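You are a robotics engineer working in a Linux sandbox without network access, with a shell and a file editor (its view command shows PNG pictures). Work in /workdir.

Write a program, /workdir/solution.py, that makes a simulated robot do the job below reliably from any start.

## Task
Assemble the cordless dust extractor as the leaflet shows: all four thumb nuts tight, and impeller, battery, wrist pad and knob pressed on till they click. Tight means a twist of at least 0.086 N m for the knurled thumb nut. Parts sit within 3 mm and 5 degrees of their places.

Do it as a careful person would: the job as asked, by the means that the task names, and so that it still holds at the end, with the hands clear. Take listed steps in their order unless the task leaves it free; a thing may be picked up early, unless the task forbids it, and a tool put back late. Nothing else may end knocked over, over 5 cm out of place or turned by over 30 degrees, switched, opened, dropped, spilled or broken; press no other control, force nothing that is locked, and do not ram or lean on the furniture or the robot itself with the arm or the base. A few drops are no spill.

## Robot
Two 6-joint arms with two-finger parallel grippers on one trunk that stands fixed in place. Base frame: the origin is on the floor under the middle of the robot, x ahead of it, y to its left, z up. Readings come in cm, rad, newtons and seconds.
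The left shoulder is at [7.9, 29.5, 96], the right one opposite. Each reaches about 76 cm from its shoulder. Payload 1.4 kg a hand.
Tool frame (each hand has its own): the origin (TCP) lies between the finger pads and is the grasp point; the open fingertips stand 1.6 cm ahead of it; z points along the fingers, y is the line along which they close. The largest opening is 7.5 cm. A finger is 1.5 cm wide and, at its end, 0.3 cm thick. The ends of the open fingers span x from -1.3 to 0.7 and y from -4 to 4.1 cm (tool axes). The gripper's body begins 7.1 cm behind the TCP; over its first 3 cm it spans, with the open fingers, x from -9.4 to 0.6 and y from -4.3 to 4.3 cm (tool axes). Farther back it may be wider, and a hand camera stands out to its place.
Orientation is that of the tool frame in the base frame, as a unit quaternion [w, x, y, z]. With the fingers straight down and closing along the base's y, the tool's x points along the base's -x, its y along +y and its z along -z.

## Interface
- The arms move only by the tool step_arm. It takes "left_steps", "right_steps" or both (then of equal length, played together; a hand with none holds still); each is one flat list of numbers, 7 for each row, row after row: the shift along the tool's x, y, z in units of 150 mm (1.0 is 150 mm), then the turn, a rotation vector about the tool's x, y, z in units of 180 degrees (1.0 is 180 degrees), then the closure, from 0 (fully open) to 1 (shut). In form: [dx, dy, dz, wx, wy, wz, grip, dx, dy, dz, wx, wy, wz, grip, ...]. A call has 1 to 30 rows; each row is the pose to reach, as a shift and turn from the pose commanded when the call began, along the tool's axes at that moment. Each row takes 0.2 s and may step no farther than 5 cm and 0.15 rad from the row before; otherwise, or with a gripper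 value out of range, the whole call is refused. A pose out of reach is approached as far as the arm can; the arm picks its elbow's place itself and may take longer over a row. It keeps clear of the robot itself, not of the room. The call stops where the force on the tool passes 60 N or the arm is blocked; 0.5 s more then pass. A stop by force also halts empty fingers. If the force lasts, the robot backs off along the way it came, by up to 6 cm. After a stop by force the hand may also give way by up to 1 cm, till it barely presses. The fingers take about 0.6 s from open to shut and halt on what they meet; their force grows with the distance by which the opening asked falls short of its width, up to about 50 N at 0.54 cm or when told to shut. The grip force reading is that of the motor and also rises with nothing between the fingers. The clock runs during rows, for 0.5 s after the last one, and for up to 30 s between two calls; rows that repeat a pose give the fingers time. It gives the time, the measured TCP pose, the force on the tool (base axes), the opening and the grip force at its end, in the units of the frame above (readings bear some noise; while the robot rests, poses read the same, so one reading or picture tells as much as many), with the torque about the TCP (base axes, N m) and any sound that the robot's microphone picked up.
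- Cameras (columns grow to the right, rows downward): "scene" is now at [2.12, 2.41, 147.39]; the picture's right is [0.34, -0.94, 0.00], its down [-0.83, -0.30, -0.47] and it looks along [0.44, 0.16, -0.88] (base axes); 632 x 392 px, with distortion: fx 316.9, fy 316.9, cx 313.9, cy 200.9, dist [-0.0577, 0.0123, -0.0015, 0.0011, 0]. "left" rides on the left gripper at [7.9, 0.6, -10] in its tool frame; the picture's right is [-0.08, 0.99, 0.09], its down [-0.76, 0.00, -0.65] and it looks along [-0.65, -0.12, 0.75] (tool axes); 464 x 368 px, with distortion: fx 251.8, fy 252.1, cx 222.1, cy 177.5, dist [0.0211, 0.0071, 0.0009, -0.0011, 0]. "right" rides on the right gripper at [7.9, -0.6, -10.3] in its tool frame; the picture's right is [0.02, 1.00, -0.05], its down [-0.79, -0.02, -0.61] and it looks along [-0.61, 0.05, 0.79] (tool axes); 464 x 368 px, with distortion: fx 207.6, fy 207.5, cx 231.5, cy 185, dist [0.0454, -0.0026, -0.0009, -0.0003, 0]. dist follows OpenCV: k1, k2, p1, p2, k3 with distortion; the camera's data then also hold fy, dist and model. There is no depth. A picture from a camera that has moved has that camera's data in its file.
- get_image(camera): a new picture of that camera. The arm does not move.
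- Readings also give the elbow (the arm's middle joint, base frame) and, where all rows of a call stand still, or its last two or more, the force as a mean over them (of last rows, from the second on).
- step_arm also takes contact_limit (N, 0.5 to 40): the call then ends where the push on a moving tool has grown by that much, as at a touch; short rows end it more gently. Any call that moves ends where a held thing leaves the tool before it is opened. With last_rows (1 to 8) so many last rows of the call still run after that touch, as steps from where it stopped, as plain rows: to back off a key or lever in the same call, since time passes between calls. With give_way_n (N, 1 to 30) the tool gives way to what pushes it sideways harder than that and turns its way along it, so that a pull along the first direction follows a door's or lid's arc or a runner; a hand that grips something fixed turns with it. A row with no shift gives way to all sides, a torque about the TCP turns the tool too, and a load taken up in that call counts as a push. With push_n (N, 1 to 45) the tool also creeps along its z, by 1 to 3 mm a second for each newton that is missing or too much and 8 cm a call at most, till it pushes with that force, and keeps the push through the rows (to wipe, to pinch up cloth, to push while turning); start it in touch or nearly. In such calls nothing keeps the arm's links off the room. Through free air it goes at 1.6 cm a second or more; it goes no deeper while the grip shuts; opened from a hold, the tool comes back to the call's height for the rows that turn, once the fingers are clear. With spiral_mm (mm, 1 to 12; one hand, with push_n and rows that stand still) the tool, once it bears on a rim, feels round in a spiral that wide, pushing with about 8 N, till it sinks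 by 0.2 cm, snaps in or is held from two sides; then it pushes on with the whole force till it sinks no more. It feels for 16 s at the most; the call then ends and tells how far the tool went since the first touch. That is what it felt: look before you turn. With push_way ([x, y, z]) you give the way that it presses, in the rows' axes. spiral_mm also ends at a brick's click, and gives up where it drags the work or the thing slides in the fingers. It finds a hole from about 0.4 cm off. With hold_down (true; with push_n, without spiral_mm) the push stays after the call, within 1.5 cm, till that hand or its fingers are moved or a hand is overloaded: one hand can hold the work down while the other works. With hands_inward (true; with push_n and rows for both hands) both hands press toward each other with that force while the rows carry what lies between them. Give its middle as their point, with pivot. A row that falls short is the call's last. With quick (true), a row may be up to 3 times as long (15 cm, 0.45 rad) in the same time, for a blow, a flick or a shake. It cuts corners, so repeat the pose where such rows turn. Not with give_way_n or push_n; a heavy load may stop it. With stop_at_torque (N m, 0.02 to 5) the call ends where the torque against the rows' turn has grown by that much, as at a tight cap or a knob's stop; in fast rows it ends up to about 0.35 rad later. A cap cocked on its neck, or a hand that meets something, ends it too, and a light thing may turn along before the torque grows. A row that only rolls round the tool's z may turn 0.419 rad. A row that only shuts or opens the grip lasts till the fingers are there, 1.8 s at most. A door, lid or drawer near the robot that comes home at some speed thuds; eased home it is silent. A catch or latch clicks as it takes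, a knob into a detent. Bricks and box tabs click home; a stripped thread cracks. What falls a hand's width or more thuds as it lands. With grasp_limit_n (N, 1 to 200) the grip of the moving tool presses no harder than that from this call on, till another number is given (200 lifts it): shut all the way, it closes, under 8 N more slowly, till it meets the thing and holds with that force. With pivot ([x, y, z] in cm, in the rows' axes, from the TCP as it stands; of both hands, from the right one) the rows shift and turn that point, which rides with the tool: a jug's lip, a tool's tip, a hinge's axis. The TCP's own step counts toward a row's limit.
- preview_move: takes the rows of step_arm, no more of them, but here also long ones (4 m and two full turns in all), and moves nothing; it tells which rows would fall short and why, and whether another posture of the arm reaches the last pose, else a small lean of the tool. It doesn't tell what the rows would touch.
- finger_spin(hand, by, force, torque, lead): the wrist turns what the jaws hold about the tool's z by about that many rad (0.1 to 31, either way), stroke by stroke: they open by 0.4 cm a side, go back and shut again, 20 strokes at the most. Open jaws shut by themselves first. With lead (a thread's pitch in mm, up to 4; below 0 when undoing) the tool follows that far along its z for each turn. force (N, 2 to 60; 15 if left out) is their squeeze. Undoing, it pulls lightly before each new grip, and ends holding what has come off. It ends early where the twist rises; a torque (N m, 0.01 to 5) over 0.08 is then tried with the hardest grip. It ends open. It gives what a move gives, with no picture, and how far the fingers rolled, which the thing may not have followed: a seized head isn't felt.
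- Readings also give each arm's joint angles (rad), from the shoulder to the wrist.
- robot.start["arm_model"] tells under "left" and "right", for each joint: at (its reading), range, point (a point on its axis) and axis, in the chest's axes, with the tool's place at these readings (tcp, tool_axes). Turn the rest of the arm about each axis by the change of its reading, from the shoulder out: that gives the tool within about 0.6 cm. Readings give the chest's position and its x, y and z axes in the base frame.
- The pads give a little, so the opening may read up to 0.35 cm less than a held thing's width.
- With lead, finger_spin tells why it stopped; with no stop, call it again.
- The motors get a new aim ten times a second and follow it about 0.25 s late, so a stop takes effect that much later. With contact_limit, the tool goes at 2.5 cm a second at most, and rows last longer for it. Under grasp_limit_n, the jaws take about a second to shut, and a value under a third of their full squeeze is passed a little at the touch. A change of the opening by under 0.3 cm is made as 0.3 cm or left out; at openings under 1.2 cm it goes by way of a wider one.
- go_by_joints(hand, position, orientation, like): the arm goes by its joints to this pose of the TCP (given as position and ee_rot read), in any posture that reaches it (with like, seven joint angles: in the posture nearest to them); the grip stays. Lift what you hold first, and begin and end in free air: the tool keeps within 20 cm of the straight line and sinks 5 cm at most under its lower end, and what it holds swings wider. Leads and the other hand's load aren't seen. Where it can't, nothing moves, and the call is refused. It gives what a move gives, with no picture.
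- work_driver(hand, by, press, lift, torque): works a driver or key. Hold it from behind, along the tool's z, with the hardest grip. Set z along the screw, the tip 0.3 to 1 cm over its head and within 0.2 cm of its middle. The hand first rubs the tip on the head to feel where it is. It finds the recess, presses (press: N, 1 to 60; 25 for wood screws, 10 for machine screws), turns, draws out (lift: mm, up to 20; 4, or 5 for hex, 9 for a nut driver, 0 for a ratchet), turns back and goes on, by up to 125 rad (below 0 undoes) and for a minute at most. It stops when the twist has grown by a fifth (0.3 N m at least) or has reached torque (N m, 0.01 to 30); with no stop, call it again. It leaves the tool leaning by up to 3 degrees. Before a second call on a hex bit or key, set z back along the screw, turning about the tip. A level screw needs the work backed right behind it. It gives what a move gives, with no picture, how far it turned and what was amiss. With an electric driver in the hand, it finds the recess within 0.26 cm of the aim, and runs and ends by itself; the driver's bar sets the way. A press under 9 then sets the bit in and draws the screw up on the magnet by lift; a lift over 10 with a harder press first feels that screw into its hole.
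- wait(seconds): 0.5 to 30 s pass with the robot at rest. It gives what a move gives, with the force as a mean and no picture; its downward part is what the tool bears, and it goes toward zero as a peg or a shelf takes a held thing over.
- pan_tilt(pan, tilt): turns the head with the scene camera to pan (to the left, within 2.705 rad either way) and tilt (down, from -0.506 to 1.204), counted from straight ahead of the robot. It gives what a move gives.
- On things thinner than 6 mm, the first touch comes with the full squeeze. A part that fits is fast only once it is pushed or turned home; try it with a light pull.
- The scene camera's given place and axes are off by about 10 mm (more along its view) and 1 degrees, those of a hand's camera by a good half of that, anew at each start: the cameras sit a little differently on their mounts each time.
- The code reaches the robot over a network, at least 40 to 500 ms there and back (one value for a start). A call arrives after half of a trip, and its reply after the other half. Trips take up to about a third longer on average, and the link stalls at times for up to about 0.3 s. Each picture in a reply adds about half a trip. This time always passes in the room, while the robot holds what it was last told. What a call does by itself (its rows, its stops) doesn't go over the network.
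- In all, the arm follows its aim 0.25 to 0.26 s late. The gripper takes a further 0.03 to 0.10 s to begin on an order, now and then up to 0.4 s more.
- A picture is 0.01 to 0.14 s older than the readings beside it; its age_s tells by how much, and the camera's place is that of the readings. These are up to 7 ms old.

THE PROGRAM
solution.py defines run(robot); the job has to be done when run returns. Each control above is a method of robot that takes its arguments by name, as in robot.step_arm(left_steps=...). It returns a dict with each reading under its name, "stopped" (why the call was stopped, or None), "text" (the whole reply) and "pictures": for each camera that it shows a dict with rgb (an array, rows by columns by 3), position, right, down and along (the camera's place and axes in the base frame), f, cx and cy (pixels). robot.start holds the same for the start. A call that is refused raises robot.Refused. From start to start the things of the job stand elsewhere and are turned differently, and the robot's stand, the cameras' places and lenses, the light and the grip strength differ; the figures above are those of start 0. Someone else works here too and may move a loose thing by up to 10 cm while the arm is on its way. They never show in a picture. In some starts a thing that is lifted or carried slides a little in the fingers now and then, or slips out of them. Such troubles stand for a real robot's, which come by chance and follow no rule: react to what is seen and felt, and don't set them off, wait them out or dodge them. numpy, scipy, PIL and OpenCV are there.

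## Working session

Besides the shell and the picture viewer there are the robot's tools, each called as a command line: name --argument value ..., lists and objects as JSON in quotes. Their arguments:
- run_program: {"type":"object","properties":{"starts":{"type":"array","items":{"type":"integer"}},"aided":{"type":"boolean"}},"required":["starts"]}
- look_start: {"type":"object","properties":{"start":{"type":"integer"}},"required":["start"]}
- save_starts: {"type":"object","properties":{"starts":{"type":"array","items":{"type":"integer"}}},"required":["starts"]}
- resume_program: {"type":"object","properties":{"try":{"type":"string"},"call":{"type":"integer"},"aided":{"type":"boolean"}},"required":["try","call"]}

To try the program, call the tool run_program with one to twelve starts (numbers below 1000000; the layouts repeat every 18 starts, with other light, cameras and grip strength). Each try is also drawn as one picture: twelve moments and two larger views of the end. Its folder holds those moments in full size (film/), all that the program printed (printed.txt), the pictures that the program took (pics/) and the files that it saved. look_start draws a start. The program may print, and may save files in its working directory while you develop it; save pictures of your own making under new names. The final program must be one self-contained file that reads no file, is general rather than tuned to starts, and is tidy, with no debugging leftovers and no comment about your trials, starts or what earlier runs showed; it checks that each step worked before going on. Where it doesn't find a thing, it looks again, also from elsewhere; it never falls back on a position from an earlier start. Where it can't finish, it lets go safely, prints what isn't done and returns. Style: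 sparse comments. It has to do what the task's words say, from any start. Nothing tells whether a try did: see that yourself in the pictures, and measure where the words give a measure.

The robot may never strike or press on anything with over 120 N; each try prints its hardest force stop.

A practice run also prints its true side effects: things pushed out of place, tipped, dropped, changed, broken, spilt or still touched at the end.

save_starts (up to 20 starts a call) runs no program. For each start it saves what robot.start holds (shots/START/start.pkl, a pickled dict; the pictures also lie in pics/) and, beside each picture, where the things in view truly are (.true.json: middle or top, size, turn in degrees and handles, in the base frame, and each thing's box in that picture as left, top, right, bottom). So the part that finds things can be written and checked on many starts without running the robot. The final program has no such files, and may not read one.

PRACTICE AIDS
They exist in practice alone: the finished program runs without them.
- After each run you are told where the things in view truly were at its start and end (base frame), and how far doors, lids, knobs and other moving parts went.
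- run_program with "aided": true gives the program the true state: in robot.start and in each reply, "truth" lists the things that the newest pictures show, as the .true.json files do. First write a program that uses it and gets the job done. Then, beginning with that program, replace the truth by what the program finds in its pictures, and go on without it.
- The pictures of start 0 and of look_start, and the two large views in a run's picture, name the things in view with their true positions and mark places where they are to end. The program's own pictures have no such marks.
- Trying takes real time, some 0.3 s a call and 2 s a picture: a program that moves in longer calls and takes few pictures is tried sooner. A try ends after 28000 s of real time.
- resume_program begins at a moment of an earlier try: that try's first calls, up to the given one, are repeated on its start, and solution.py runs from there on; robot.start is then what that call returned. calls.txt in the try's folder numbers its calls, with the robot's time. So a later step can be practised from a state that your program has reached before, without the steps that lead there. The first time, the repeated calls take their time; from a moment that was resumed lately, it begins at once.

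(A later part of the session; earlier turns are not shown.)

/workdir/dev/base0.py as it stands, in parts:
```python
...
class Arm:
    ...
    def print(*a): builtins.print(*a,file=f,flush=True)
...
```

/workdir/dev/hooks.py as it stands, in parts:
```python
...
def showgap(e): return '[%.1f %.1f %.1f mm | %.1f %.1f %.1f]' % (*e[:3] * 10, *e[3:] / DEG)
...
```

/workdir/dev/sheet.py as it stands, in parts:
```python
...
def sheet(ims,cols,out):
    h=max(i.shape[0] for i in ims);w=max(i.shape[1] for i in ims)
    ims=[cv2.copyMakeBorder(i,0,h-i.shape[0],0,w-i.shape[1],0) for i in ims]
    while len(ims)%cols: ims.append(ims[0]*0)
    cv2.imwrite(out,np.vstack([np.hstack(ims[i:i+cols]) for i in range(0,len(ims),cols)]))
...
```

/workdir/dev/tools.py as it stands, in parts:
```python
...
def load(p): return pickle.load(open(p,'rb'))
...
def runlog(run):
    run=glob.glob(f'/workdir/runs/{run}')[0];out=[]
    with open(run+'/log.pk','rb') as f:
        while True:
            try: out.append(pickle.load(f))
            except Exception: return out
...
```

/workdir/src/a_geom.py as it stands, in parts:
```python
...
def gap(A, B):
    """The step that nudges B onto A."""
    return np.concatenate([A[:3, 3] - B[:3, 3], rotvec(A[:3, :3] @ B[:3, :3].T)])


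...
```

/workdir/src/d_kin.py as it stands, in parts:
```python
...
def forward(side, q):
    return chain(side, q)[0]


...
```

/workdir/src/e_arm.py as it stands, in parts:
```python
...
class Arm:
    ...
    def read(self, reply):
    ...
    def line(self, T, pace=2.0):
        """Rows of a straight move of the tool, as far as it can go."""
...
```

```bash
cd /workdir && ls -la --time-style=full-iso runs/018_start*/out.txt runs/018_start*/cp_s00.pkl runs/018_start*/film.png solution.py | awk '{print $7,$9}'; for s in 6; do echo == $s; grep -E "STEP|PICK|PECK|CONFIRM|TROUBLE|FAILED|CRASH|SEEK|STAND|SET DOWN|!!|TWIST|TIGHTEN|started" runs/018_start$s/out.txt | cut -c1-170 | sed 's/np.float64//g' | head -60; done
```

```text
05:32:40.096640425 runs/018_start1/cp_s00.pkl
00:00:00.000000000 runs/018_start1/film.png
05:43:48.654039839 runs/018_start1/out.txt
05:32:40.502007898 runs/018_start11/cp_s00.pkl
00:00:00.000000000 runs/018_start11/film.png
09:00:12.326603173 runs/018_start11/out.txt
05:32:22.309246610 runs/018_start6/cp_s00.pkl
00:00:00.000000000 runs/018_start6/film.png
10:28:01.234855060 runs/018_start6/out.txt
05:32:31.429704450 runs/018_start8/cp_s00.pkl
00:00:00.000000000 runs/018_start8/film.png
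05:53:09.782066665 runs/018_start8/out.txt
05:23:18.345764082 solution.py
== 6
  83.7 STEP 0 damper real 128
  83.7 PICK damper left (32.92 19.31 75.35 | 0.0 0.0 y-0.1) pitch 9.98
 118.0   !! left stopped in row 17 (left hand): the held thing left the tool; the commanded pose is now the measured one {}
 118.0 TROUBLE stopped in row 17 (left hand): the held thing left the tool; the commanded pose is now the measured one
 128.2 SEEK damper [48.51  6.01 75.95]
 139.2 PICK damper left (31.93 43.62 75.35 | 0.0 -0.0 y0.1) pitch 10.02
 182.2 PECK [0. 0.] height 2.96 [-0.5 0.1 29.6 mm | -0.1 -0.1 -0.3] TRUE(-0.2 0.4 30.0 mm y-128 t0)
 188.3 CONFIRM 32 damper (0.75, 48, '[-0.5 0.3 0.0 mm | -0.0 -0.0 0.0]') TRUE(-0.2 0.4 -0.0 mm y-127 t0)
 188.3 STEP 1 damper real 278
 188.3 PICK damper left (24.87 39.06 74.45 | 0.0 0.0 y0.1) pitch 9.96
 235.8 PECK [0. 0.] height 2.7 [-0.7 0.5 27.0 mm | 0.1 0.1 -0.1] TRUE(0.5 0.1 27.0 mm y-149 t0)
 241.8 CONFIRM 39 damper (0.76, 52, '[-1.9 0.8 2.2 mm | -0.0 -0.0 0.0]') TRUE(0.3 1.0 -0.0 mm y-148 t0)
 249.3 CONFIRM 40 damper (0.81, 52, '[-0.6 0.4 0.0 mm | -0.0 -0.0 -0.0]') TRUE(0.3 1.0 -0.0 mm y-148 t0)
 249.3 STEP 2 damper real 366
 249.3 PICK damper left (34.53 26.50 75.35 | 0.0 0.0 y0.1) pitch 9.99
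 310.4 PECK [0. 0.] height 3.0 [-0.7 0.0 30.0 mm | 0.1 0.2 -0.0] TRUE(0.3 0.9 30.0 mm y170 t0)
 316.5 CONFIRM 51 damper (0.76, 48, '[-0.6 0.1 0.0 mm | -0.0 -0.0 0.0]') TRUE(0.3 0.9 -0.0 mm y170 t0)
 316.5 STEP 3 damper real 478
 316.5 STAND UP 5.98 89.94 75.23 35.0 150.0 -35.0
 316.5 PICK damper right (41.83 12.47 77.95 | -14.6 -55.4 y-104.8) pitch 35.0
 354.3 SET DOWN damper (35.22 11.81 75.25 | 16.7 -10.0 y-29.6)
 367.2 SEEK damper [35.03 11.83 75.95]
 384.2 PICK damper left (35.12 11.73 75.35 | -0.0 0.0 y-0.0) pitch 10.02
 413.3 PECK [0. 0.] height 2.55 [-0.9 0.7 25.5 mm | 0.2 0.3 -0.1] TRUE(1.2 -0.4 25.0 mm y-90 t179)
 419.2 CONFIRM 64 damper (0.78, 51, '[-1.9 0.2 2.1 mm | -0.0 -0.0 0.0]') TRUE(0.1 0.2 -0.0 mm y-89 t180)
 426.7 CONFIRM 65 damper (0.79, 50, '[-0.5 0.0 0.0 mm | -0.0 -0.0 -0.0]') TRUE(0.1 0.2 -0.0 mm y-89 t180)
 426.7 STEP 4 fan frame real 655
 426.7 PICK fan frame left (55.43 28.25 75.36 | -0.1 0.0 y-2.0) pitch 10.15
 454.2 PECK [0. 0.] height 1.48 [-1.2 0.2 14.8 mm | 0.1 0.5 -0.0] TRUE(-0.1 0.5 12.0 mm y-179 t0)
 459.6 CONFIRM 72 fan frame (0.71, 226, '[-1.0 0.9 2.1 mm | 0.1 -0.1 0.1]') TRUE(1.1 -0.3 -0.0 mm y-180 t0)
 467.3 CONFIRM 73 fan frame (0.66, 221, '[0.1 1.2 1.2 mm | -0.6 0.1 -0.6]') TRUE(1.1 -0.3 -0.0 mm y-180 t0)
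 467.3 STEP 5 impeller real 760
 467.3 PICK impeller left (43.40 26.89 75.36 | -0.1 -0.2 y25.9) pitch 10.13
 513.8 PECK [0. 0.] height 0.48 [-1.6 0.2 4.8 mm | 0.1 0.5 -0.1] TRUE(1.9 0.9 5.0 mm y-37 t1)
 515.6   !! left None {'heard': 'snap'}
 519.0 CONFIRM 82 impeller (0.93, 115, '[-0.2 0.6 0.9 mm | -0.3 0.2 0.8]') TRUE(0.9 0.7 -0.0 mm y-37 t0)
 519.0 STEP 6 thumb nut real 854
 519.0 PICK thumb nut left (34.92 -1.67 75.35 | 0.0 -0.0 y-0.1) pitch 9.97
 560.0 PECK [0. 0.] height 0.36 [0.5 -0.9 3.6 mm | -0.1 -0.3 0.1] TRUE(0.0 -0.3 4.0 mm y23 t0)
 564.8   started 1.92 0.1
 567.7 CONFIRM 91 thumb nut (0.87, 97, '[-1.5 -1.7 2.0 mm | -0.0 -0.0 -0.0]') TRUE(0.0 -0.3 4.0 mm y-87 t0)
 575.5 CONFIRM 92 thumb nut (0.85, 94, '[0.2 -2.0 2.1 mm | -0.0 -0.0 -0.0]') TRUE(0.0 -0.3 4.0 mm y-87 t0)
 575.5 CONFIRM 93 thumb nut (0.82, 90, '[2.5 -0.0 1.6 mm | -0.0 0.0 0.0]') TRUE(0.0 -0.3 4.0 mm y-87 t0)
 575.5 TROUBLE the thumb nut does not sit in its place
 583.4 PICK thumb nut left (33.44 8.60 75.35 | 0.0 -0.0 y-0.2) pitch 9.98
 662.8 PECK [0. 0.] height 1.54 [2.3 -0.3 15.4 mm | -0.3 -0.5 0.0] TRUE(0.0 -0.3 4.0 mm y-86 t0)
 711.4 PECK [0. 0.] height 1.56 [2.7 -0.4 15.6 mm | -0.2 -0.5 -0.0] TRUE(0.0 -0.3 4.0 mm y-86 t0)
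 782.8 PECK [0.1 0. ] height 1.53 [1.4 -0.3 15.3 mm | -0.3 -0.7 -0.1] TRUE(0.0 -0.3 4.0 mm y-86 t0)
 844.2 PECK [-0.1  0. ] height 1.52 [2.6 -0.2 15.2 mm | -0.2 -0.9 -0.1] TRUE(0.0 -0.3 17.0 mm y51 t0)
 882.3 PECK [0.  0.1] height 1.53 [2.6 -1.2 15.3 mm | -0.5 -0.8 -0.1] TRUE(0.0 -0.3 4.0 mm y-86 t0)
 954.0 PECK [ 0.  -0.1] height 1.52 [-0.2 -0.4 15.2 mm | 0.5 0.7 -0.3] TRUE(-0.0 0.1 4.0 mm y-86 t0)
1004.8 PECK [0.2 0. ] height 1.52 [1.5 -1.7 15.2 mm | -0.3 -0.5 -0.1] TRUE(-0.0 0.1 4.0 mm y-86 t0)
1076.4 PECK [-0.2  0. ] height 1.56 [6.4 -3.0 15.6 mm | -0.9 -1.4 0.0] TRUE(-0.0 0.1 4.0 mm y-86 t0)
1078.3 TROUBLE the thumb nut does not go into its place
1086.6 SET DOWN thumb nut (46.58 -2.48 75.35 | -0.0 -0.0 y2.3)
1101.3 PICK thumb nut right (42.28 -11.45 75.35 | -0.0 0.0 y-0.1) pitch 15.0
1161.1   !! right None {'right hand out of reach, approached as far as the arm can': "row 1 (row 1: the arm can't take that pose from this posture; short by 0.9 cm and 0.
1161.1 TROUBLE right hand out of reach, approached as far as the arm can
1171.4 SET DOWN thumb nut (41.36 0.11 75.35 | 0.0 0.0 y18.1)
1184.7 PICK thumb nut right (32.00 -23.20 74.45 | 0.0 -0.0 y0.2) pitch 15.0
```

```bash
cd /workdir && awk '$1>77 && $1<150' runs/018_start1/out.txt | cut -c1-150 | sed 's/np.float64//g' | head -70
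```

```text
  77.6   small knob 0.72 1.0 (41.36 -20.60 77.78 | -0.0 -0.0 y-0.1) True
  77.6   small damper 0.68 1.0 (31.28 19.20 76.88 | 0.0 -0.0 y0.2) True
  77.6   small damper 0.66 0.98 (37.67 4.10 77.78 | 0.0 -0.0 y0.1) True
  77.6   small damper 0.66 0.97 (42.52 25.25 77.78 | -0.0 -0.0 y-0.1) True
  77.6   small thumb nut 0.63 0.96 (36.27 -40.28 77.78 | 0.0 0.0 y0.2) True
  77.6   small damper 0.62 0.94 (36.31 -4.88 77.78 | 0.0 -0.0 y-0.1) True
  77.6   small thumb nut 0.58 0.98 (43.36 -28.91 77.78 | 0.0 -0.0 y0.2) True
  77.6   small thumb nut 0.56 0.92 (34.31 -14.13 77.78 | -0.0 -0.0 y0.2) True
  77.6   small thumb nut 0.56 0.93 (40.96 -40.56 77.78 | 0.0 -0.0 y-0.0) True
  77.6 CHECKPOINT s00 call 43
  77.6 STEP 0 damper real 146
  77.6 PICK damper right (36.31 -4.88 77.78 | 0.0 -0.0 y-0.1) pitch 10.03
  77.6 travel left (25.91 47.94 97.65 | 4.7 3.2 y34.4) short 0.0 ends 6.27 11.6
 110.2 travel right (36.17 -5.03 81.96 | 7.0 7.1 y45.4) short 0.0 ends 10.8 1.7
 114.5   loose 20 damper (1.0, 72, '[0.3 0.6 0.4 mm | 0.0 -0.0 -0.3]')
 114.5   line_up [11.5 6.7 0.0 mm | 2.1 -3.2 -0.2] height 2.35
 116.2    trim [0.4 0.4 0.0 mm | -0.0 -0.3 0.1] [ 0.94 18.95  0.   -2.02  1.45 -1.46]
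 116.2   loose 21 damper (0.96, 71, '[0.2 -0.8 -0.1 mm | 0.0 -0.0 0.5]')
 116.2   line_up [0.5 -0.5 0.0 mm | -0.0 -0.3 0.6] height 0.69
 118.0   dipped [-0.8 0.0 -0.8 mm | -0.1 0.4 -0.6]
 120.1   gripped 1.25 9.8 [0.2 0.2 0.2 mm | 0.0 -0.0 0.0]
 121.5 travel right (51.81 -9.76 86.86 | 7.9 5.5 y36.2) short 0.0 ends 2.24 1.58
 125.3   held 22 damper 0.7 38 [-0.0 0.2 0.0 mm | 0.0 -0.0 -0.0]
 125.3   base 22 chassis 1.0 452 [-2.0 2.0 2.0 mm | 0.1 0.0 -0.0]
 125.3   line_up [2.8 -0.2 0.0 mm | 0.5 -1.5 0.1] height 1.07
 126.8    trim [-1.2 1.8 0.0 mm | 0.1 -0.0 0.1] [ 2.78  1.7   0.    1.5  -3.86  1.65]
 128.5    trim [2.0 0.6 0.0 mm | -0.1 -0.4 -0.1] [ 0.7  -2.86 -0.   -7.96  3.31  1.95]
 130.2    trim [-0.1 1.0 0.0 mm | 0.1 0.1 -0.0] [ 0.92 -2.79 -0.   -1.11 -2.34  2.19]
 131.8    trim [0.2 0.9 0.0 mm | 0.0 0.0 -0.1] [ 0.88 -3.71 -0.   -2.2  -1.31  2.15]
 133.4    trim [0.0 0.8 0.0 mm | 0.0 0.0 -0.1] [ 0.88 -3.19 -0.   -1.41 -1.29  2.15]
 135.1    trim [0.0 0.8 0.0 mm | 0.0 0.0 -0.1] [ 0.88 -3.19 -0.   -1.41 -1.29  2.15]
 136.7   held 23 damper 0.63 34 [0.1 0.1 -0.0 mm | 0.0 -0.0 -0.0]
 136.7   base 23 chassis 1.0 443 [2.2 -3.3 0.3 mm | 0.1 0.1 -0.2]
 136.7   line_up [2.7 -2.2 0.0 mm | 0.0 -0.1 -0.3] height -0.0
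 138.2    trim [1.4 1.1 0.0 mm | 0.1 -0.2 0.1] [ 0.69  4.81 -0.   -6.5  -0.83 -0.99]
 139.9    trim [-0.5 0.3 0.0 mm | -0.1 0.1 0.1] [ 0.68  5.39 -0.    1.12 -0.96 -0.93]
 139.9   held 24 damper 0.65 35 [-0.1 -0.1 0.0 mm | 0.0 -0.0 -0.0]
 139.9   base 24 chassis 1.0 450 [-0.4 0.3 0.9 mm | 0.1 0.0 0.1]
 139.9   line_up [-1.2 0.6 0.0 mm | -0.1 0.2 0.2] height 0.19
 139.9    trim [-1.2 0.6 0.0 mm | -0.1 0.2 0.2] [ 1.37  4.04  0.    3.37 -1.9  -1.25]
 141.8    trim [-0.4 -0.3 0.0 mm | -0.2 0.0 0.1] [ 0.56  3.95  0.    1.91  2.05 -1.23]
 143.4    trim [2.6 1.2 0.0 mm | 0.1 -0.6 0.1] [  0.63   4.07  -0.   -10.78   0.82  -1.26]
 145.1    trim [0.0 0.1 0.0 mm | -0.1 -0.0 0.1] [ 0.62  3.37 -0.   -0.28  0.94 -1.19]
 145.1   held 25 damper 0.59 32 [0.0 -0.0 -0.0 mm | 0.0 -0.0 -0.0]
 145.1   base 25 chassis 1.0 447 [0.2 0.2 0.6 mm | 0.0 -0.0 0.1]
 145.1   line_up [0.3 0.4 -0.0 mm | -0.2 -0.1 0.1] height 0.19
 148.4 PECK [0. 0.] height 2.5 [-0.3 -0.6 25.0 mm | -0.1 0.3 -0.1] TRUE(-1.2 0.5 25.0 mm y-95 t2)
```

```bash
cd /workdir && awk '$1>290 && $1<380' runs/018_start1/out.txt | cut -c1-150 | sed 's/np.float64//g' | grep -v trim | head -70
```

```text
 290.5   base 54 chassis 0.97 335 [-1.3 0.3 -0.8 mm | 0.0 0.1 0.1]
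 290.5 CONFIRM 54 damper (0.75, 48, '[-0.8 0.7 1.7 mm | -0.0 -0.0 -0.0]') TRUE(0.3 -0.8 -0.0 mm y-142 t0)
 290.5 CHECKPOINT s04 call 166
 290.5 STEP 4 fan frame real 512
 290.5 PICK fan frame left (57.10 14.24 77.84 | -0.3 0.0 y66.2) pitch 20.26
 290.5 travel left (56.78 14.49 83.55 | 15.6 -12.3 y-37.7) short 0.0 ends 2.09 1.49
 295.4   loose 55 fan frame (0.86, 277, '[-2.1 0.5 -0.1 mm | 0.2 0.7 -0.2]')
 295.4     rest 0.14 [-0.2 0.2 0.3 mm | 0.1 0.3 -0.0]
 295.4   line_up [8.5 -3.5 -0.0 mm | -1.1 -3.2 0.0] height 3.45
 297.4   loose 56 fan frame (0.82, 243, '[0.3 -0.5 -0.0 mm | 0.2 0.0 -0.1]')
 297.4     rest 0.13 [-0.2 0.1 0.2 mm | 0.2 0.3 -0.0]
 297.4   line_up [-0.3 -0.5 0.0 mm | 0.1 0.1 -0.4] height 0.77
 299.3   dipped [0.7 0.4 1.5 mm | -0.1 -0.3 0.4]
 301.4   gripped 2.34 26.8 [0.0 -0.0 0.0 mm | -0.0 -0.0 0.0]
 302.8 travel left (48.72 -5.31 87.41 | 17.9 -8.5 y-25.2) short 0.0 ends 2.49 1.5
 306.9   held 57 fan frame 0.84 232 [0.2 0.2 -0.1 mm | -0.1 0.1 0.1]
 306.9   base 57 chassis 0.89 169 [0.9 0.7 0.9 mm | -0.0 0.1 0.0]
 306.9   line_up [5.5 0.6 0.0 mm | -0.6 -1.5 0.2] height 1.29
 318.3   held 58 fan frame 0.82 226 [-0.5 -0.0 -0.3 mm | 0.1 -1.1 0.4]
 318.3   base 58 chassis 0.91 178 [1.1 0.2 1.1 mm | -0.0 0.1 0.1]
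 318.3   line_up [1.2 -0.0 0.0 mm | 0.5 1.0 0.6] height -0.1
 329.7   held 59 fan frame 0.84 229 [0.0 0.0 -0.1 mm | -0.0 0.0 0.0]
 329.7   base 59 chassis 0.91 175 [-0.2 0.2 1.3 mm | 0.0 0.0 -0.2]
 329.7   line_up [-0.1 1.0 0.0 mm | -0.1 0.0 -0.1] height 0.17
 339.8   held 60 fan frame 0.84 230 [-0.0 0.0 -0.0 mm | 0.0 -0.2 0.0]
 339.8   base 60 chassis 0.92 186 [-0.3 -0.2 0.6 mm | 0.0 0.0 -0.1]
 339.8   line_up [1.7 -1.6 0.0 mm | -0.6 -0.8 -0.1] height 1.75
 351.4   held 61 fan frame 0.8 219 [0.0 -0.0 -0.0 mm | -0.0 0.1 -0.0]
 351.4   base 61 chassis 0.93 177 [0.4 0.0 0.9 mm | 0.0 0.0 0.2]
 351.4   line_up [1.0 -1.0 0.0 mm | -0.2 -0.3 0.2] height -0.09
 362.7   held 62 fan frame 0.87 239 [0.1 0.1 -0.1 mm | -0.2 0.8 0.4]
 362.7   base 62 chassis 0.9 170 [-1.0 0.2 0.4 mm | 0.0 0.1 -0.2]
 362.7   line_up [-3.5 2.6 0.0 mm | -0.0 0.1 0.1] height 0.12
 376.1 PECK [0. 0.] height 2.54 [4.4 -3.5 25.4 mm | -0.8 -1.0 0.1] TRUE(-1.9 -6.0 12.0 mm y-90 t16)
```

```bash
cd /workdir && cat > /tmp/t1.py <<'E'
exec(open('/workdir/dev/tools.py').read())
np.set_printoptions(precision=1)
L=[d for d in runlog(sys.argv[1]) if d['kind']=='reply' and float(sys.argv[2])<d['clock']<float(sys.argv[3])]
for a,b in zip(L,L[1:]):
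    print('%.1f'%b['clock'],'lead0',(b['aim']-a['motor'])*1e3,'moved',(b['motor']-a['motor'])*1e3,'z %.2f'%b['tool'][2,3])
E
python3 /tmp/t1.py 018_start1 302 345 | sed 's/  */ /g'; python3 /tmp/t1.py 018_start1 125 146 | sed 's/  */ /g'
```

```text
306.9 lead0 [ 424. 155.9 -440.8 265.3 202.2 624.3] moved [ 419.3 127.8 -413.8 247.7 207.9 612.4] z 87.41
308.4 lead0 [-12.7 -60.8 84.7 -79.3 21.7 -21.6] moved [ -6.9 -15.1 67.8 -59.2 7. -8.8] z 86.38
310.1 lead0 [ -9.6 0. 0. -15.5 21.3 0. ] moved [-2.6 2.4 5. -8.6 7.1 0.3] z 86.25
311.7 lead0 [ 0. 0. 0. 0. -23.8 0. ] moved [ 0.6 -1.4 5.7 -0.8 -12.8 -0.5] z 86.09
313.4 lead0 [ 0. 0. 0. -10.9 22.1 0. ] moved [ 0.1 1.3 2.9 -1.7 5.5 0.7] z 86.01
315.0 lead0 [ 0. 0. 0. -11.6 0. 0. ] moved [ 0.2 -0. 0.2 -0.5 -1.8 -0.4] z 86.00
316.6 lead0 [ 0. 0. 0. -12.3 0. 0. ] moved [ 0.2 0.1 0. -0.1 -0.1 0.1] z 86.00
318.3 lead0 [ 0. 0. 0. -13.4 0. 0. ] moved [0. 0. 0. 0. 0. 0.] z 86.00
319.8 lead0 [ -7.5 78. -157.1 103.8 -16.9 25.3] moved [ -2.2 63.1 -153.2 103.5 -3.9 11.6] z 86.68
321.4 lead0 [ 0. 0. 0. -17.3 21.7 0. ] moved [ 1.3 1.7 3. -13.6 7.4 0.2] z 86.57
323.0 lead0 [ 0. 0. 0. 16.8 -17.7 0. ] moved [ 0.6 0. 7. 7. -3.4 0.1] z 86.35
324.7 lead0 [ 0. 0. 0. -11.3 -15.3 0. ] moved [-0.1 0.9 -6.5 0.1 -1.9 -0.5] z 86.47
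326.4 lead0 [ 0. 0. 0. 10.3 0. 0. ] moved [ 0.4 -0.3 1.8 10.9 3.6 -0.7] z 86.39
328.0 lead0 [ 0. 0. 0. -21.8 0. 0. ] moved [ -0.8 0.4 4.6 -12.2 -1.2 0.1] z 86.29
329.7 lead0 [ 0. 0. 0. -12.3 0. 0. ] moved [ 0. 0.4 0.1 -4.1 -0.5 0.1] z 86.28
331.6 lead0 [-10. 0. 0. 10.9 0. 0. ] moved [ -3.4 0.2 -18.7 16.3 2.1 -0. ] z 86.74
333.2 lead0 [ 0. 0. 0. 0. -19.8 0. ] moved [ 1.2 -0. 6.9 -0.2 -2.1 0.8] z 86.56
334.9 lead0 [ 0. 0. 0. -15. -20.2 0. ] moved [-0.4 -0. -5.1 -0.1 -5.1 0.1] z 86.69
336.5 lead0 [ 0. 0. 0. -15.7 0. 0. ] moved [-0.1 -0.2 -8.9 0.3 1.2 -1. ] z 86.95
338.1 lead0 [ 0. 0. 0. 10.5 0. 0. ] moved [ 0.1 2. -23. 14.9 0.1 -0. ] z 87.46
339.8 lead0 [ 0. 0. 0. 10.2 0. 0. ] moved [ -0.3 -0.1 -14. 21.1 -0. -0. ] z 87.78
341.5 lead0 [ 2.6 -58.9 89.6 -74.7 1. -18.5] moved [ 1.7 -4.8 65.1 -54. -0.2 -7.2] z 86.28
343.1 lead0 [ 0. 0. 0. 10.5 0. 0. ] moved [-0.5 0.5 -6.8 13.9 0.2 0.3] z 86.41
344.8 lead0 [ 0. 0. 0. -22.4 0. 0. ] moved [ -0.5 -0.3 -14.2 -7.1 -0.2 1. ] z 86.84
126.8 lead0 [ -7.5 -51.4 69.8 -71.9 19.5 -19.4] moved [ -5.6 -4.9 44.9 -47.3 5.6 -5.6] z 85.68
128.5 lead0 [ 16. 0. 0. 20.1 -25.5 0. ] moved [ 8.1 -1.9 11.9 -0.1 -9. 1.7] z 85.48
130.2 lead0 [ 0. 0. 0. -25. 24.9 0. ] moved [-1.5 0.4 0.1 -7.1 10. -0. ] z 85.47
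131.8 lead0 [ 0. 0. 0. 0. -23. 0.] moved [-1.5 -0.2 1.7 -0.3 -4.8 0.1] z 85.43
133.4 lead0 [ 0. 0. 0. -19.7 0. 0. ] moved [-0.2 0.5 -1.6 0.1 2.1 -0.1] z 85.45
135.1 lead0 [ 0. 0. 0. -20.4 0. 0. ] moved [-0. -0. 0. 0. -0.1 -1.6] z 85.45
136.7 lead0 [ 0. 0. 0. -21.4 0. 0. ] moved [ 0.2 -0.6 1.4 -0.4 0. 1.7] z 85.43
138.2 lead0 [-14.3 -37.7 -28.3 18.4 -0.2 -19.2] moved [-9.4 -1.4 -7.2 7.1 0. -2.2] z 85.66
139.9 lead0 [ 0. 0. 0. -28.6 0. 0. ] moved [ 2.3 1.6 -1.2 -8.3 1.8 2.1] z 85.69
141.8 lead0 [ 12.2 0. 0. 23.9 -23.3 0. ] moved [ 3.9 -0.1 0.1 3.1 -7. -0.3] z 85.69
143.4 lead0 [ 0. 0. 0. 21.9 21.8 0. ] moved [-3.3 0.3 -0. 12.8 4.8 -1.6] z 85.69
145.1 lead0 [ 0. 0. 0. -32.8 0. 0. ] moved [ -0.5 -0.3 1.7 -13.1 -1.6 0.3] z 85.66
```

```bash
cd /workdir && git log 2>/dev/null | head -3; ls runs | head -80 | tr '\n' ' '; ls runs/017*/ | head -20; grep -n "def trim" -A22 runs/017*/solution.py 2>/dev/null | head -40
```

```text
002_start0 003_start4 004_start4 005_start4 006_start14 006_start9 007_start14 007_start9 008_start11 008_start12 008_start6 008_start7 009_start11 010_start11 010_start9 011_start11 012_start11 012_start9 013_start11 014_start11 015_start11 015_start6 015_start9 016_start18 016_start19 016_start20 016_start21 016_start22 016_start23 016_start24 016_start25 016_start26 016_start28 016_start31 016_start33 017_start0 017_start12 017_start19 017_start20 017_start22 017_start24 017_start31 017_start32 017_start34 017_start8 018_start1 018_start11 018_start6 018_start8 runs/017_start0/:
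calls.txt
cp_cal.pkl
film
film.png
log.pk
out.txt
pics
printed.txt
solution.py

runs/017_start12/:
calls.txt
cp_cal.pkl
film
film.png
log.pk
out.txt
pics
printed.txt
runs/017_start0/solution.py:761:    def trim(self, goal, point, tolerance):
runs/017_start0/solution.py-762-        """Mends the landing with the joints that move in fine steps."""
runs/017_start0/solution.py-763-        boost = np.zeros(6)
runs/017_start0/solution.py-764-        for _ in range(6):
runs/017_start0/solution.py-765-            miss, steps = self.landing(goal, point)
runs/017_start0/solution.py-766-            say("   trim", showgap(miss), steps * 1e3, boost * 1e3)  #dev
runs/017_start0/solution.py-767-            way = (np.sign(steps) * (abs(steps) > [0.0012, 9, 9, tolerance / 40, tolerance / 30, 0.005])).astype(int)
runs/017_start0/solution.py-768-            if not way.any() or norm(miss[:2]) < tolerance and abs(miss[5]) < 0.007:
runs/017_start0/solution.py-769-                return
runs/017_start0/solution.py-770-            before, boost = self.motor, boost * (boost * way > 0)
runs/017_start0/solution.py-771-            aim = np.where(way, self.q + steps + way * self.PLAY + self.trail[way, range(6)] + boost, before)
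runs/017_start0/solution.py-772-            self.play([aim - way * short for short in (0.006, 0.002, 0)])
runs/017_start0/solution.py-773-            boost += 0.5 * way * np.maximum(way * self.landing(goal, point)[1], 0) + 0.001 * way * (abs(self.motor - before) < 0.0007)
runs/017_start0/solution.py-774-
runs/017_start0/solution.py-775-    def bearing(self, force, point):
runs/017_start0/solution.py-776-        """How far ahead the motors must aim for a tool point to bear with this force."""
runs/017_start0/solution.py-777-        J = jacobian(self.side, self.q, apply(forward(self.side, self.q), point))
runs/017_start0/solution.py-778-        return J[:3].T @ force / 100 / self.STIFFNESS
runs/017_start0/solution.py-779-
runs/017_start0/solution.py-780-    def dip(self, goal, point, force=0.0):
runs/017_start0/solution.py-781-        """Lowers the shoulder alone till the tool point is at its goal, and bears on it."""
runs/017_start0/solution.py-782-        step = self.landing(goal, point)[1][1] + self.bearing(-force * UP, point)[1]
runs/017_start0/solution.py-783-        aims = np.tile(self.motor, (5, 1))
--
runs/017_start12/solution.py:761:    def trim(self, goal, point, tolerance):
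runs/017_start12/solution.py-762-        """Mends the landing with the joints that move in fine steps."""
runs/017_start12/solution.py-763-        boost = np.zeros(6)
runs/017_start12/solution.py-764-        for _ in range(6):
runs/017_start12/solution.py-765-            miss, steps = self.landing(goal, point)
runs/017_start12/solution.py-766-            say("   trim", showgap(miss), steps * 1e3, boost * 1e3)  #dev
runs/017_start12/solution.py-767-            way = (np.sign(steps) * (abs(steps) > [0.0012, 9, 9, tolerance / 40, tolerance / 30, 0.005])).astype(int)
runs/017_start12/solution.py-768-            if not way.any() or norm(miss[:2]) < tolerance and abs(miss[5]) < 0.007:
runs/017_start12/solution.py-769-                return
runs/017_start12/solution.py-770-            before, boost = self.motor, boost * (boost * way > 0)
runs/017_start12/solution.py-771-            aim = np.where(way, self.q + steps + way * self.PLAY + self.trail[way, range(6)] + boost, before)
runs/017_start12/solution.py-772-            self.play([aim - way * short for short in (0.006, 0.002, 0)])
runs/017_start12/solution.py-773-            boost += 0.5 * way * np.maximum(way * self.landing(goal, point)[1], 0) + 0.001 * way * (abs(self.motor - before) < 0.0007)
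runs/017_start12/solution.py-774-
runs/017_start12/solution.py-775-    def bearing(self, force, point):
runs/017_start12/solution.py-776-        """How far ahead the motors must aim for a tool point to bear with this force."""
```

```bash
cd /workdir && cat > /tmp/t2.py <<'E'
exec(open('/workdir/dev/tools.py').read())
np.set_printoptions(precision=1)
D={}
for pat in ('015*','016*','018*'):
    R=[]
    for run in sorted(glob.glob('/workdir/runs/'+pat)):
        L=[d for d in runlog(os.path.basename(run)) if d['kind']=='reply']
        for a,b in zip(L,L[1:]):
            lead=(b['aim']-a['motor'])*1e3
            if a['hand']==b['hand'] and abs(lead[1:3]).max()<1e-6 and abs(lead).max()>1:
                R.append(np.r_[a['motor'],lead,(b['motor']-a['motor'])*1e3,int(run.split('start')[1]),a['hand']=='left',(a['aim']-a['motor'])*1e3])
    R=D[pat]=np.array(R); print(pat,len(R))
    if not len(R): continue
    for lo,hi in((0,.5),(.5,.6),(.6,.7),(.7,.85),(.85,1),(1,1.3),(1.3,1.7),(1.7,3)):
        m=(R[:,2]>lo)&(R[:,2]<=hi)
        if m.sum(): print('  ',lo,hi,m.sum(),'rms uncommanded',np.array([np.sqrt(np.mean(R[m&(R[:,6+j]==0),12+j]**2)) for j in range(6)]))
pickle.dump(D,open('/tmp/trims.pkl','wb'))
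E
python3 /tmp/t2.py 2>/dev/null
```

```text
015* 102
   0.6 0.7 2 rms uncommanded [ 0.9  0.9 10.   nan  nan  0. ]
   0.85 1 4 rms uncommanded [ 1.4 71.5 82.7  0.3  nan  0.1]
   1 1.3 29 rms uncommanded [ 1.2 34.8 39.4  nan  1.5  0.8]
   1.3 1.7 49 rms uncommanded [ 1.  28.  29.9  2.7  1.3 15.4]
   1.7 3 18 rms uncommanded [ 1.5 33.3 34.6  2.1  1.9  0.7]
016* 0
018* 2846
   0 0.5 64 rms uncommanded [ 1.3 17.1 46.4 40.5  2.1  2. ]
   0.5 0.6 82 rms uncommanded [ 0.9  3.9 12.8 16.   1.5  0.7]
   0.6 0.7 80 rms uncommanded [ 0.9  2.1  8.7 13.2  1.1  1. ]
   0.7 0.85 176 rms uncommanded [1.  1.4 4.6 2.5 1.  0.6]
   0.85 1 99 rms uncommanded [1.2 3.  8.4 3.1 1.3 0.9]
   1 1.3 751 rms uncommanded [1.  3.9 8.5 5.4 2.3 1.3]
   1.3 1.7 1188 rms uncommanded [0.9 2.  3.2 2.1 1.6 0.7]
   1.7 3 406 rms uncommanded [1.2 1.3 0.8 1.4 1.6 1.1]
```

```bash
cd /workdir && sed -n 185,187p runs/018_start1/calls.txt | cut -c1-400; cat > /tmp/t3.py <<'E'
exec(open('/workdir/dev/tools.py').read())
np.set_printoptions(precision=1)
D=load('/tmp/trims.pkl')
for pat in('015*','018*'):
    R=D[pat];print(pat)
    for lo,hi in((0,.5),(.5,.6),(.6,.7),(.7,.85),(.85,1),(1,1.3),(1.3,1.7),(1.7,3)):
        m=(R[:,2]>lo)&(R[:,2]<=hi)
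        if m.sum(): print('  ',lo,hi,m.sum(),np.percentile(abs(R[m,14]),[50,75,90]),np.percentile(abs(R[m,13]),[50,75,90]))
L=[d for d in runlog('018_start1') if d['kind']=='reply' and 325<d['clock']<341]
for d in L: print(d['clock'],d['motor'].round(3).tolist(),showgap(gap(forward(1,d['motor']),forward(1,d['aim']))))
print(L[-1]['r']['text'])
E
python3 /tmp/t3.py 2>/dev/null
```

```text
185 321.4 s step_arm
186 323.0 s step_arm
187 324.7 s step_arm
015*
   0.6 0.7 2 [ 7.1 10.6 12.8] [0.8 1.  1.1]
   0.85 1 4 [  1.   42.7 116.3] [  1.5  38.  101. ]
   1 1.3 29 [0.2 0.5 3.6] [0.1 0.2 0.6]
   1.3 1.7 49 [0.5 1.3 2. ] [0.3 0.7 1.6]
   1.7 3 18 [0.2 0.5 3.8] [0.1 0.2 1.9]
018*
   0 0.5 64 [31.3 52.1 76.9] [ 3.6 15.9 24.9]
   0.5 0.6 82 [ 6.8 13.7 20.5] [0.5 2.4 5.7]
   0.6 0.7 80 [ 2.8  7.5 16. ] [0.8 1.7 3.7]
   0.7 0.85 176 [1.5 3.3 8.5] [0.5 1.2 1.9]
   0.85 1 99 [ 1.8  5.3 15.9] [0.5 1.8 4.2]
   1 1.3 751 [ 1.2  9.4 15.8] [0.5 3.  7.4]
   1.3 1.7 1188 [0.1 0.5 3. ] [0.1 0.4 1.7]
   1.7 3 406 [0.1 0.4 1.1] [0.1 0.3 1.5]
326.4 [0.699, 1.189, 0.515, 1.119, 1.62, 0.271] [-0.1 0.6 -0.4 mm | 0.2 -0.0 0.0]
328.0 [0.698, 1.189, 0.52, 1.107, 1.618, 0.271] [-2.4 2.3 -1.9 mm | 0.5 0.7 0.0]
329.7 [0.698, 1.19, 0.52, 1.103, 1.618, 0.271] [-1.6 1.2 -0.6 mm | 0.3 0.4 -0.0]
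331.6 [0.694, 1.19, 0.501, 1.119, 1.62, 0.271] [-0.1 -4.2 5.1 mm | -0.4 -0.7 -0.3]
333.2 [0.696, 1.19, 0.508, 1.119, 1.618, 0.272] [0.4 2.6 -2.0 mm | 1.0 -0.3 0.3]
334.9 [0.695, 1.19, 0.503, 1.119, 1.613, 0.272] [-0.2 3.7 0.8 mm | 1.0 -0.1 0.3]
336.5 [0.695, 1.19, 0.494, 1.119, 1.614, 0.271] [-1.3 1.5 2.1 mm | 0.3 0.3 -0.0]
338.1 [0.695, 1.192, 0.471, 1.134, 1.614, 0.271] [2.7 -2.2 5.4 mm | -0.6 -0.7 -0.0]
339.8 [0.695, 1.192, 0.457, 1.155, 1.614, 0.271] [0.2 0.0 3.7 mm | -0.1 -0.1 0.0]
clock: 339.8
left_position: [48.24, -5.82, 85.75]
left_ee_rot: [0.159, 0.204, 0.964, -0.059]
left_wrist_force: [-5.9, 5.4, -1.2]
left_wrist_torque: [0.0, -0.06, -0.03]
left_grip_width: 2.38
left_grasp_force: 27.3
left_joint angles: [0.695, 1.192, 0.0, 0.457, 1.155, 1.614, 0.271]
left_elbow: [26.38, 13.01, 105.81]
right_position: [25.09, -49.03, 95.66]
right_ee_rot: [0.056, 0.328, 0.943, -0.005]
right_wrist_force: [3.7, -3.5, 1.0]
right_wrist_torque: [-0.03, -0.03, -0.05]
right_grip_width: 2.15
right_grasp_force: 0.1
right_joint angles: [-0.791, 0.063, 0.0, 1.84, 1.133, 1.529, -0.119]
right_elbow: [8.6, -32.6, 122.3]
left joints allow a turn about the tool's z of: [2.269, -1.745]
chest position: [-0.01, 0.0, 95.99]
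chest axes: [[1.0, 0.0, 0.0], [0.0, 1.0, 0.0], [0.0, 0.0, 1.0]]
head pan, tilt: [0.002, 1.1]
```

```bash
cd /workdir && awk '$1>249 && $1<311' runs/018_start6/out.txt | cut -c1-150 | sed 's/np.float64//g; s/  */ /g' | grep -E "line_up|trim|base" | head -50; python3 /tmp/t1.py 018_start6 272 308 | sed 's/  */ /g'
```

```text
 249.3 base 40 chassis 0.95 510 [0.8 1.3 0.9 mm | -0.1 -0.3 0.3]
 253.1 line_up [18.1 -2.2 0.0 mm | -0.6 -5.6 0.1] height 2.66
 255.2 trim [-0.1 -0.3 0.0 mm | -0.1 -0.0 -0.5] [ 0.29 21.95 0. -0.57 -2.76 -7.47]
 256.9 trim [-0.3 -0.4 0.0 mm | -0.1 0.0 0.2] [ 0.06 21.91 0. 1.28 -1.7 3.56]
 256.9 line_up [0.9 -1.0 0.0 mm | -0.1 0.0 -0.2] height 0.57
 256.9 trim [0.9 -1.0 0.0 mm | -0.1 0.0 -0.2] [ 0.93 22.04 -0. -3.91 -3.94 -1.21]
 259.1 trim [-1.8 0.3 0.0 mm | 0.3 0.6 -0.1] [ 0.7 21.96 -0. 6.92 1.3 -1.48]
 260.8 trim [-1.6 0.3 0.0 mm | 0.3 0.6 -0.1] [ 0.7 21.97 -0. 6.49 1.3 -1.48]
 262.5 trim [-1.6 0.3 0.0 mm | 0.3 0.6 -0.1] [ 0.7 21.89 -0. 6.17 1.3 -1.48]
 264.3 trim [2.4 0.1 0.0 mm | 0.2 -0.3 -0.1] [ 0.68 22.25 -0. -9.52 2.65 -1.46]
 266.0 trim [2.2 0.1 0.0 mm | 0.2 -0.3 -0.1] [ 0.68 22.38 -0. -8.78 2.63 -1.36]
 267.7 line_up [-1.4 0.5 0.0 mm | 0.3 0.5 -0.4] height 0.59
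 267.7 trim [-1.4 0.5 0.0 mm | 0.3 0.5 -0.4] [ 0.82 22.11 -0. 4.97 1.78 -6.82]
 269.8 trim [-0.2 -0.0 0.0 mm | 0.2 0.2 0.3] [ 0.65 22.16 -0. 1.33 1.65 5.04]
 269.8 line_up [-0.0 0.0 0.0 mm | 0.2 0.2 -0.5] height 0.58
 279.0 base 46 chassis 0.98 405 [-1.0 -0.6 -0.4 mm | -0.0 -0.1 -0.3]
 279.0 line_up [2.0 -1.9 -0.0 mm | -0.4 -1.5 -0.6] height 1.74
 280.9 trim [-0.9 -0.9 0.0 mm | -0.2 0.4 0.3] [ 0.29 14.81 -0. 2.19 -4.19 5.87]
 282.7 trim [0.2 -0.5 0.0 mm | -0.1 0.2 -0.4] [ 0.26 14.7 -0. -1.72 -2.89 -5.51]
 284.4 trim [0.5 -0.2 0.0 mm | 0.1 0.1 0.1] [ 0.09 14.75 -0. -1.88 0.76 2.22]
 286.1 trim [-1.7 0.7 0.0 mm | 0.3 0.5 0.1] [ 0.11 14.59 -0. 6.96 0.69 2.2 ]
 287.9 trim [-0.4 0.2 0.0 mm | 0.1 0.3 0.1] [ 0.1 14.69 -0. 1.76 0.73 2.21]
 287.9 base 47 chassis 0.96 381 [-1.4 0.5 -0.7 mm | 0.0 -0.0 -0.1]
 287.9 line_up [-1.6 1.0 0.0 mm | 0.1 0.3 0.0] height 0.68
 287.9 trim [-1.6 1.0 0.0 mm | 0.1 0.3 0.0] [-0.43 15.25 0. 7.27 0.93 0.23]
 289.9 trim [0.9 0.0 0.0 mm | -0.1 -0.2 0.1] [-0.44 15.44 0. -3.21 1.03 0.25]
 291.7 trim [-0.7 0.7 0.0 mm | 0.1 0.1 0.0] [-0.44 15.33 0. 3.59 0.96 0.24]
 293.4 trim [0.9 0.0 0.0 mm | -0.1 -0.2 0.1] [-0.44 15.44 0. -3.16 1.02 0.25]
 295.1 trim [0.8 0.1 0.0 mm | -0.1 -0.2 0.1] [-0.44 15.64 0. -2.82 1.02 0.25]
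 296.9 trim [-0.9 0.8 0.0 mm | 0.1 0.1 0.0] [-0.43 15.51 0. 4.2 0.96 0.24]
 298.7 base 48 chassis 0.97 388 [-0.5 0.2 -0.6 mm | 0.0 -0.0 0.0]
 298.7 line_up [-1.4 0.7 0.0 mm | 0.1 0.2 0.1] height 0.68
 298.7 trim [-1.4 0.7 0.0 mm | 0.1 0.2 0.1] [-0.12 15.21 0. 6. 0.66 0.76]
 300.8 trim [0.8 -0.1 0.0 mm | -0.1 -0.3 0.1] [-0.13 15.34 0. -2.94 0.73 0.77]
 302.6 trim [0.8 -0.1 0.0 mm | -0.1 -0.3 0.1] [-0.13 15.34 0. -2.94 0.73 0.77]
 304.3 trim [-1.0 0.6 0.0 mm | 0.1 0.1 0.1] [-0.12 15.21 0. 4.59 0.67 0.76]
 306.0 trim [0.1 0.1 0.0 mm | -0.0 -0.1 0.1] [-0.13 15.26 0. -0.34 0.71 0.77]
 306.0 base 49 chassis 0.98 394 [0.6 -0.2 -0.6 mm | 0.0 -0.0 -0.0]
 306.0 line_up [0.8 -0.1 0.0 mm | -0.0 -0.2 0.0] height 0.68
275.6 lead0 [ 0.7 -105.6 -43.3 116.6 -1.7 2.6] moved [ -2.1 -82. -24.5 99.7 -0.1 0.3] z 79.50
279.0 lead0 [ 276.1 548. -1092.8 529.3 -84.7 -424.4] moved [ 269.2 527.5 -1076.6 511. -74. -407. ] z 84.68
280.9 lead0 [ 9.8 24. 49.7 -61.1 18.3 -22.2] moved [ 3.3 1.4 42. -53.6 9.4 -13.4] z 83.60
282.7 lead0 [ 0. 0. 0. 17.7 -18.3 27. ] moved [-1.6 -1.7 0.4 5.2 -4.9 15.5] z 83.59
284.4 lead0 [ 0. 0. 0. -16.8 -15.1 -22.5] moved [ -0.2 0.2 -0.3 -1.3 -4.1 -12. ] z 83.59
286.1 lead0 [ 0. 0. 0. -16.8 0. 0. ] moved [ 0.4 -0.1 -0.1 -9.1 2.1 1.6] z 83.59
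287.9 lead0 [ 0. 0. 0. 21.6 0. 0. ] moved [-0.9 -0.2 -0.2 6.8 -0.1 0.2] z 83.59
289.9 lead0 [ 0. 0. 0. 21.3 0. 0. ] moved [ 0.5 0.1 0.3 10.5 -0.3 -0.1] z 83.59
291.7 lead0 [ 0. 0. 0. -15.3 0. 0. ] moved [-1.9 -0.2 -0.3 -8.4 0.1 -0.1] z 83.59
293.4 lead0 [ 0. 0. 0. 17.3 0. 0. ] moved [-0.1 0. 0.1 8.3 -0.1 0.1] z 83.59
295.1 lead0 [ 0. 0. 0. -13.1 0. 0. ] moved [ 0.1 1. -0.5 -0.2 0.4 -0. ] z 83.60
296.9 lead0 [ 0. 0. 0. -15.3 0. 0. ] moved [ 0.4 -0.8 0.3 -8.4 -0.4 0. ] z 83.60
298.7 lead0 [ 0. 0. 0. 16. 0. 0.] moved [ 0.1 -0. 0.1 0.1 -0. 0. ] z 83.60
300.8 lead0 [ 0. 0. 0. 21.1 0. 0. ] moved [-0.1 -0.1 0.2 10.3 0.3 0.1] z 83.60
302.6 lead0 [ 0. 0. 0. -13.1 0. 0. ] moved [-0.3 1.1 -0.6 -0.1 0.1 -0.1] z 83.60
304.3 lead0 [ 0. 0. 0. -15.6 0. 0. ] moved [-0.2 -1. 0.5 -9. 0.1 -0.2] z 83.60
306.0 lead0 [ 0. 0. 0. 18.1 0. 0. ] moved [ 0.6 -0.1 0.2 6.4 -0.5 0.3] z 83.59
```

```bash
cd /workdir && cat > /tmp/t4.py <<'E'
exec(open('/workdir/dev/tools.py').read())
D=load('/tmp/trims.pkl')
ims=[]
for pat,s in(('015*',None),('018*',6),('018*',11),('018*',8)):
  for j in (0,3,4):
    R=D[pat]; R=R[(R[:,2]>.8)&(R[:,6+j]!=0)&(abs(R[:,14])<3)]
    if s: R=R[R[:,18]==s]
    im=np.full((260,400,3),255,np.uint8)
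    for g in range(-40,41,10): cv2.line(im,(200+g*5,0),(200+g*5,260),(220,220,220)); cv2.line(im,(0,130+g*5),(400,130+g*5),(220,220,220))
    for r in R: cv2.circle(im,(int(200+r[6+j]*5),int(130-r[12+j]*5)),1 if len(R)>200 else 2,(0,0,255) if r[19] else (255,0,0),-1)
    cv2.putText(im,f'{pat} {s} j{j}',(3,14),0,.5,(0,0,0)); ims.append(im)
sheet(ims,3,'/workdir/v/a.png')
E
python3 /tmp/t4.py
```

```text
(no output)
```

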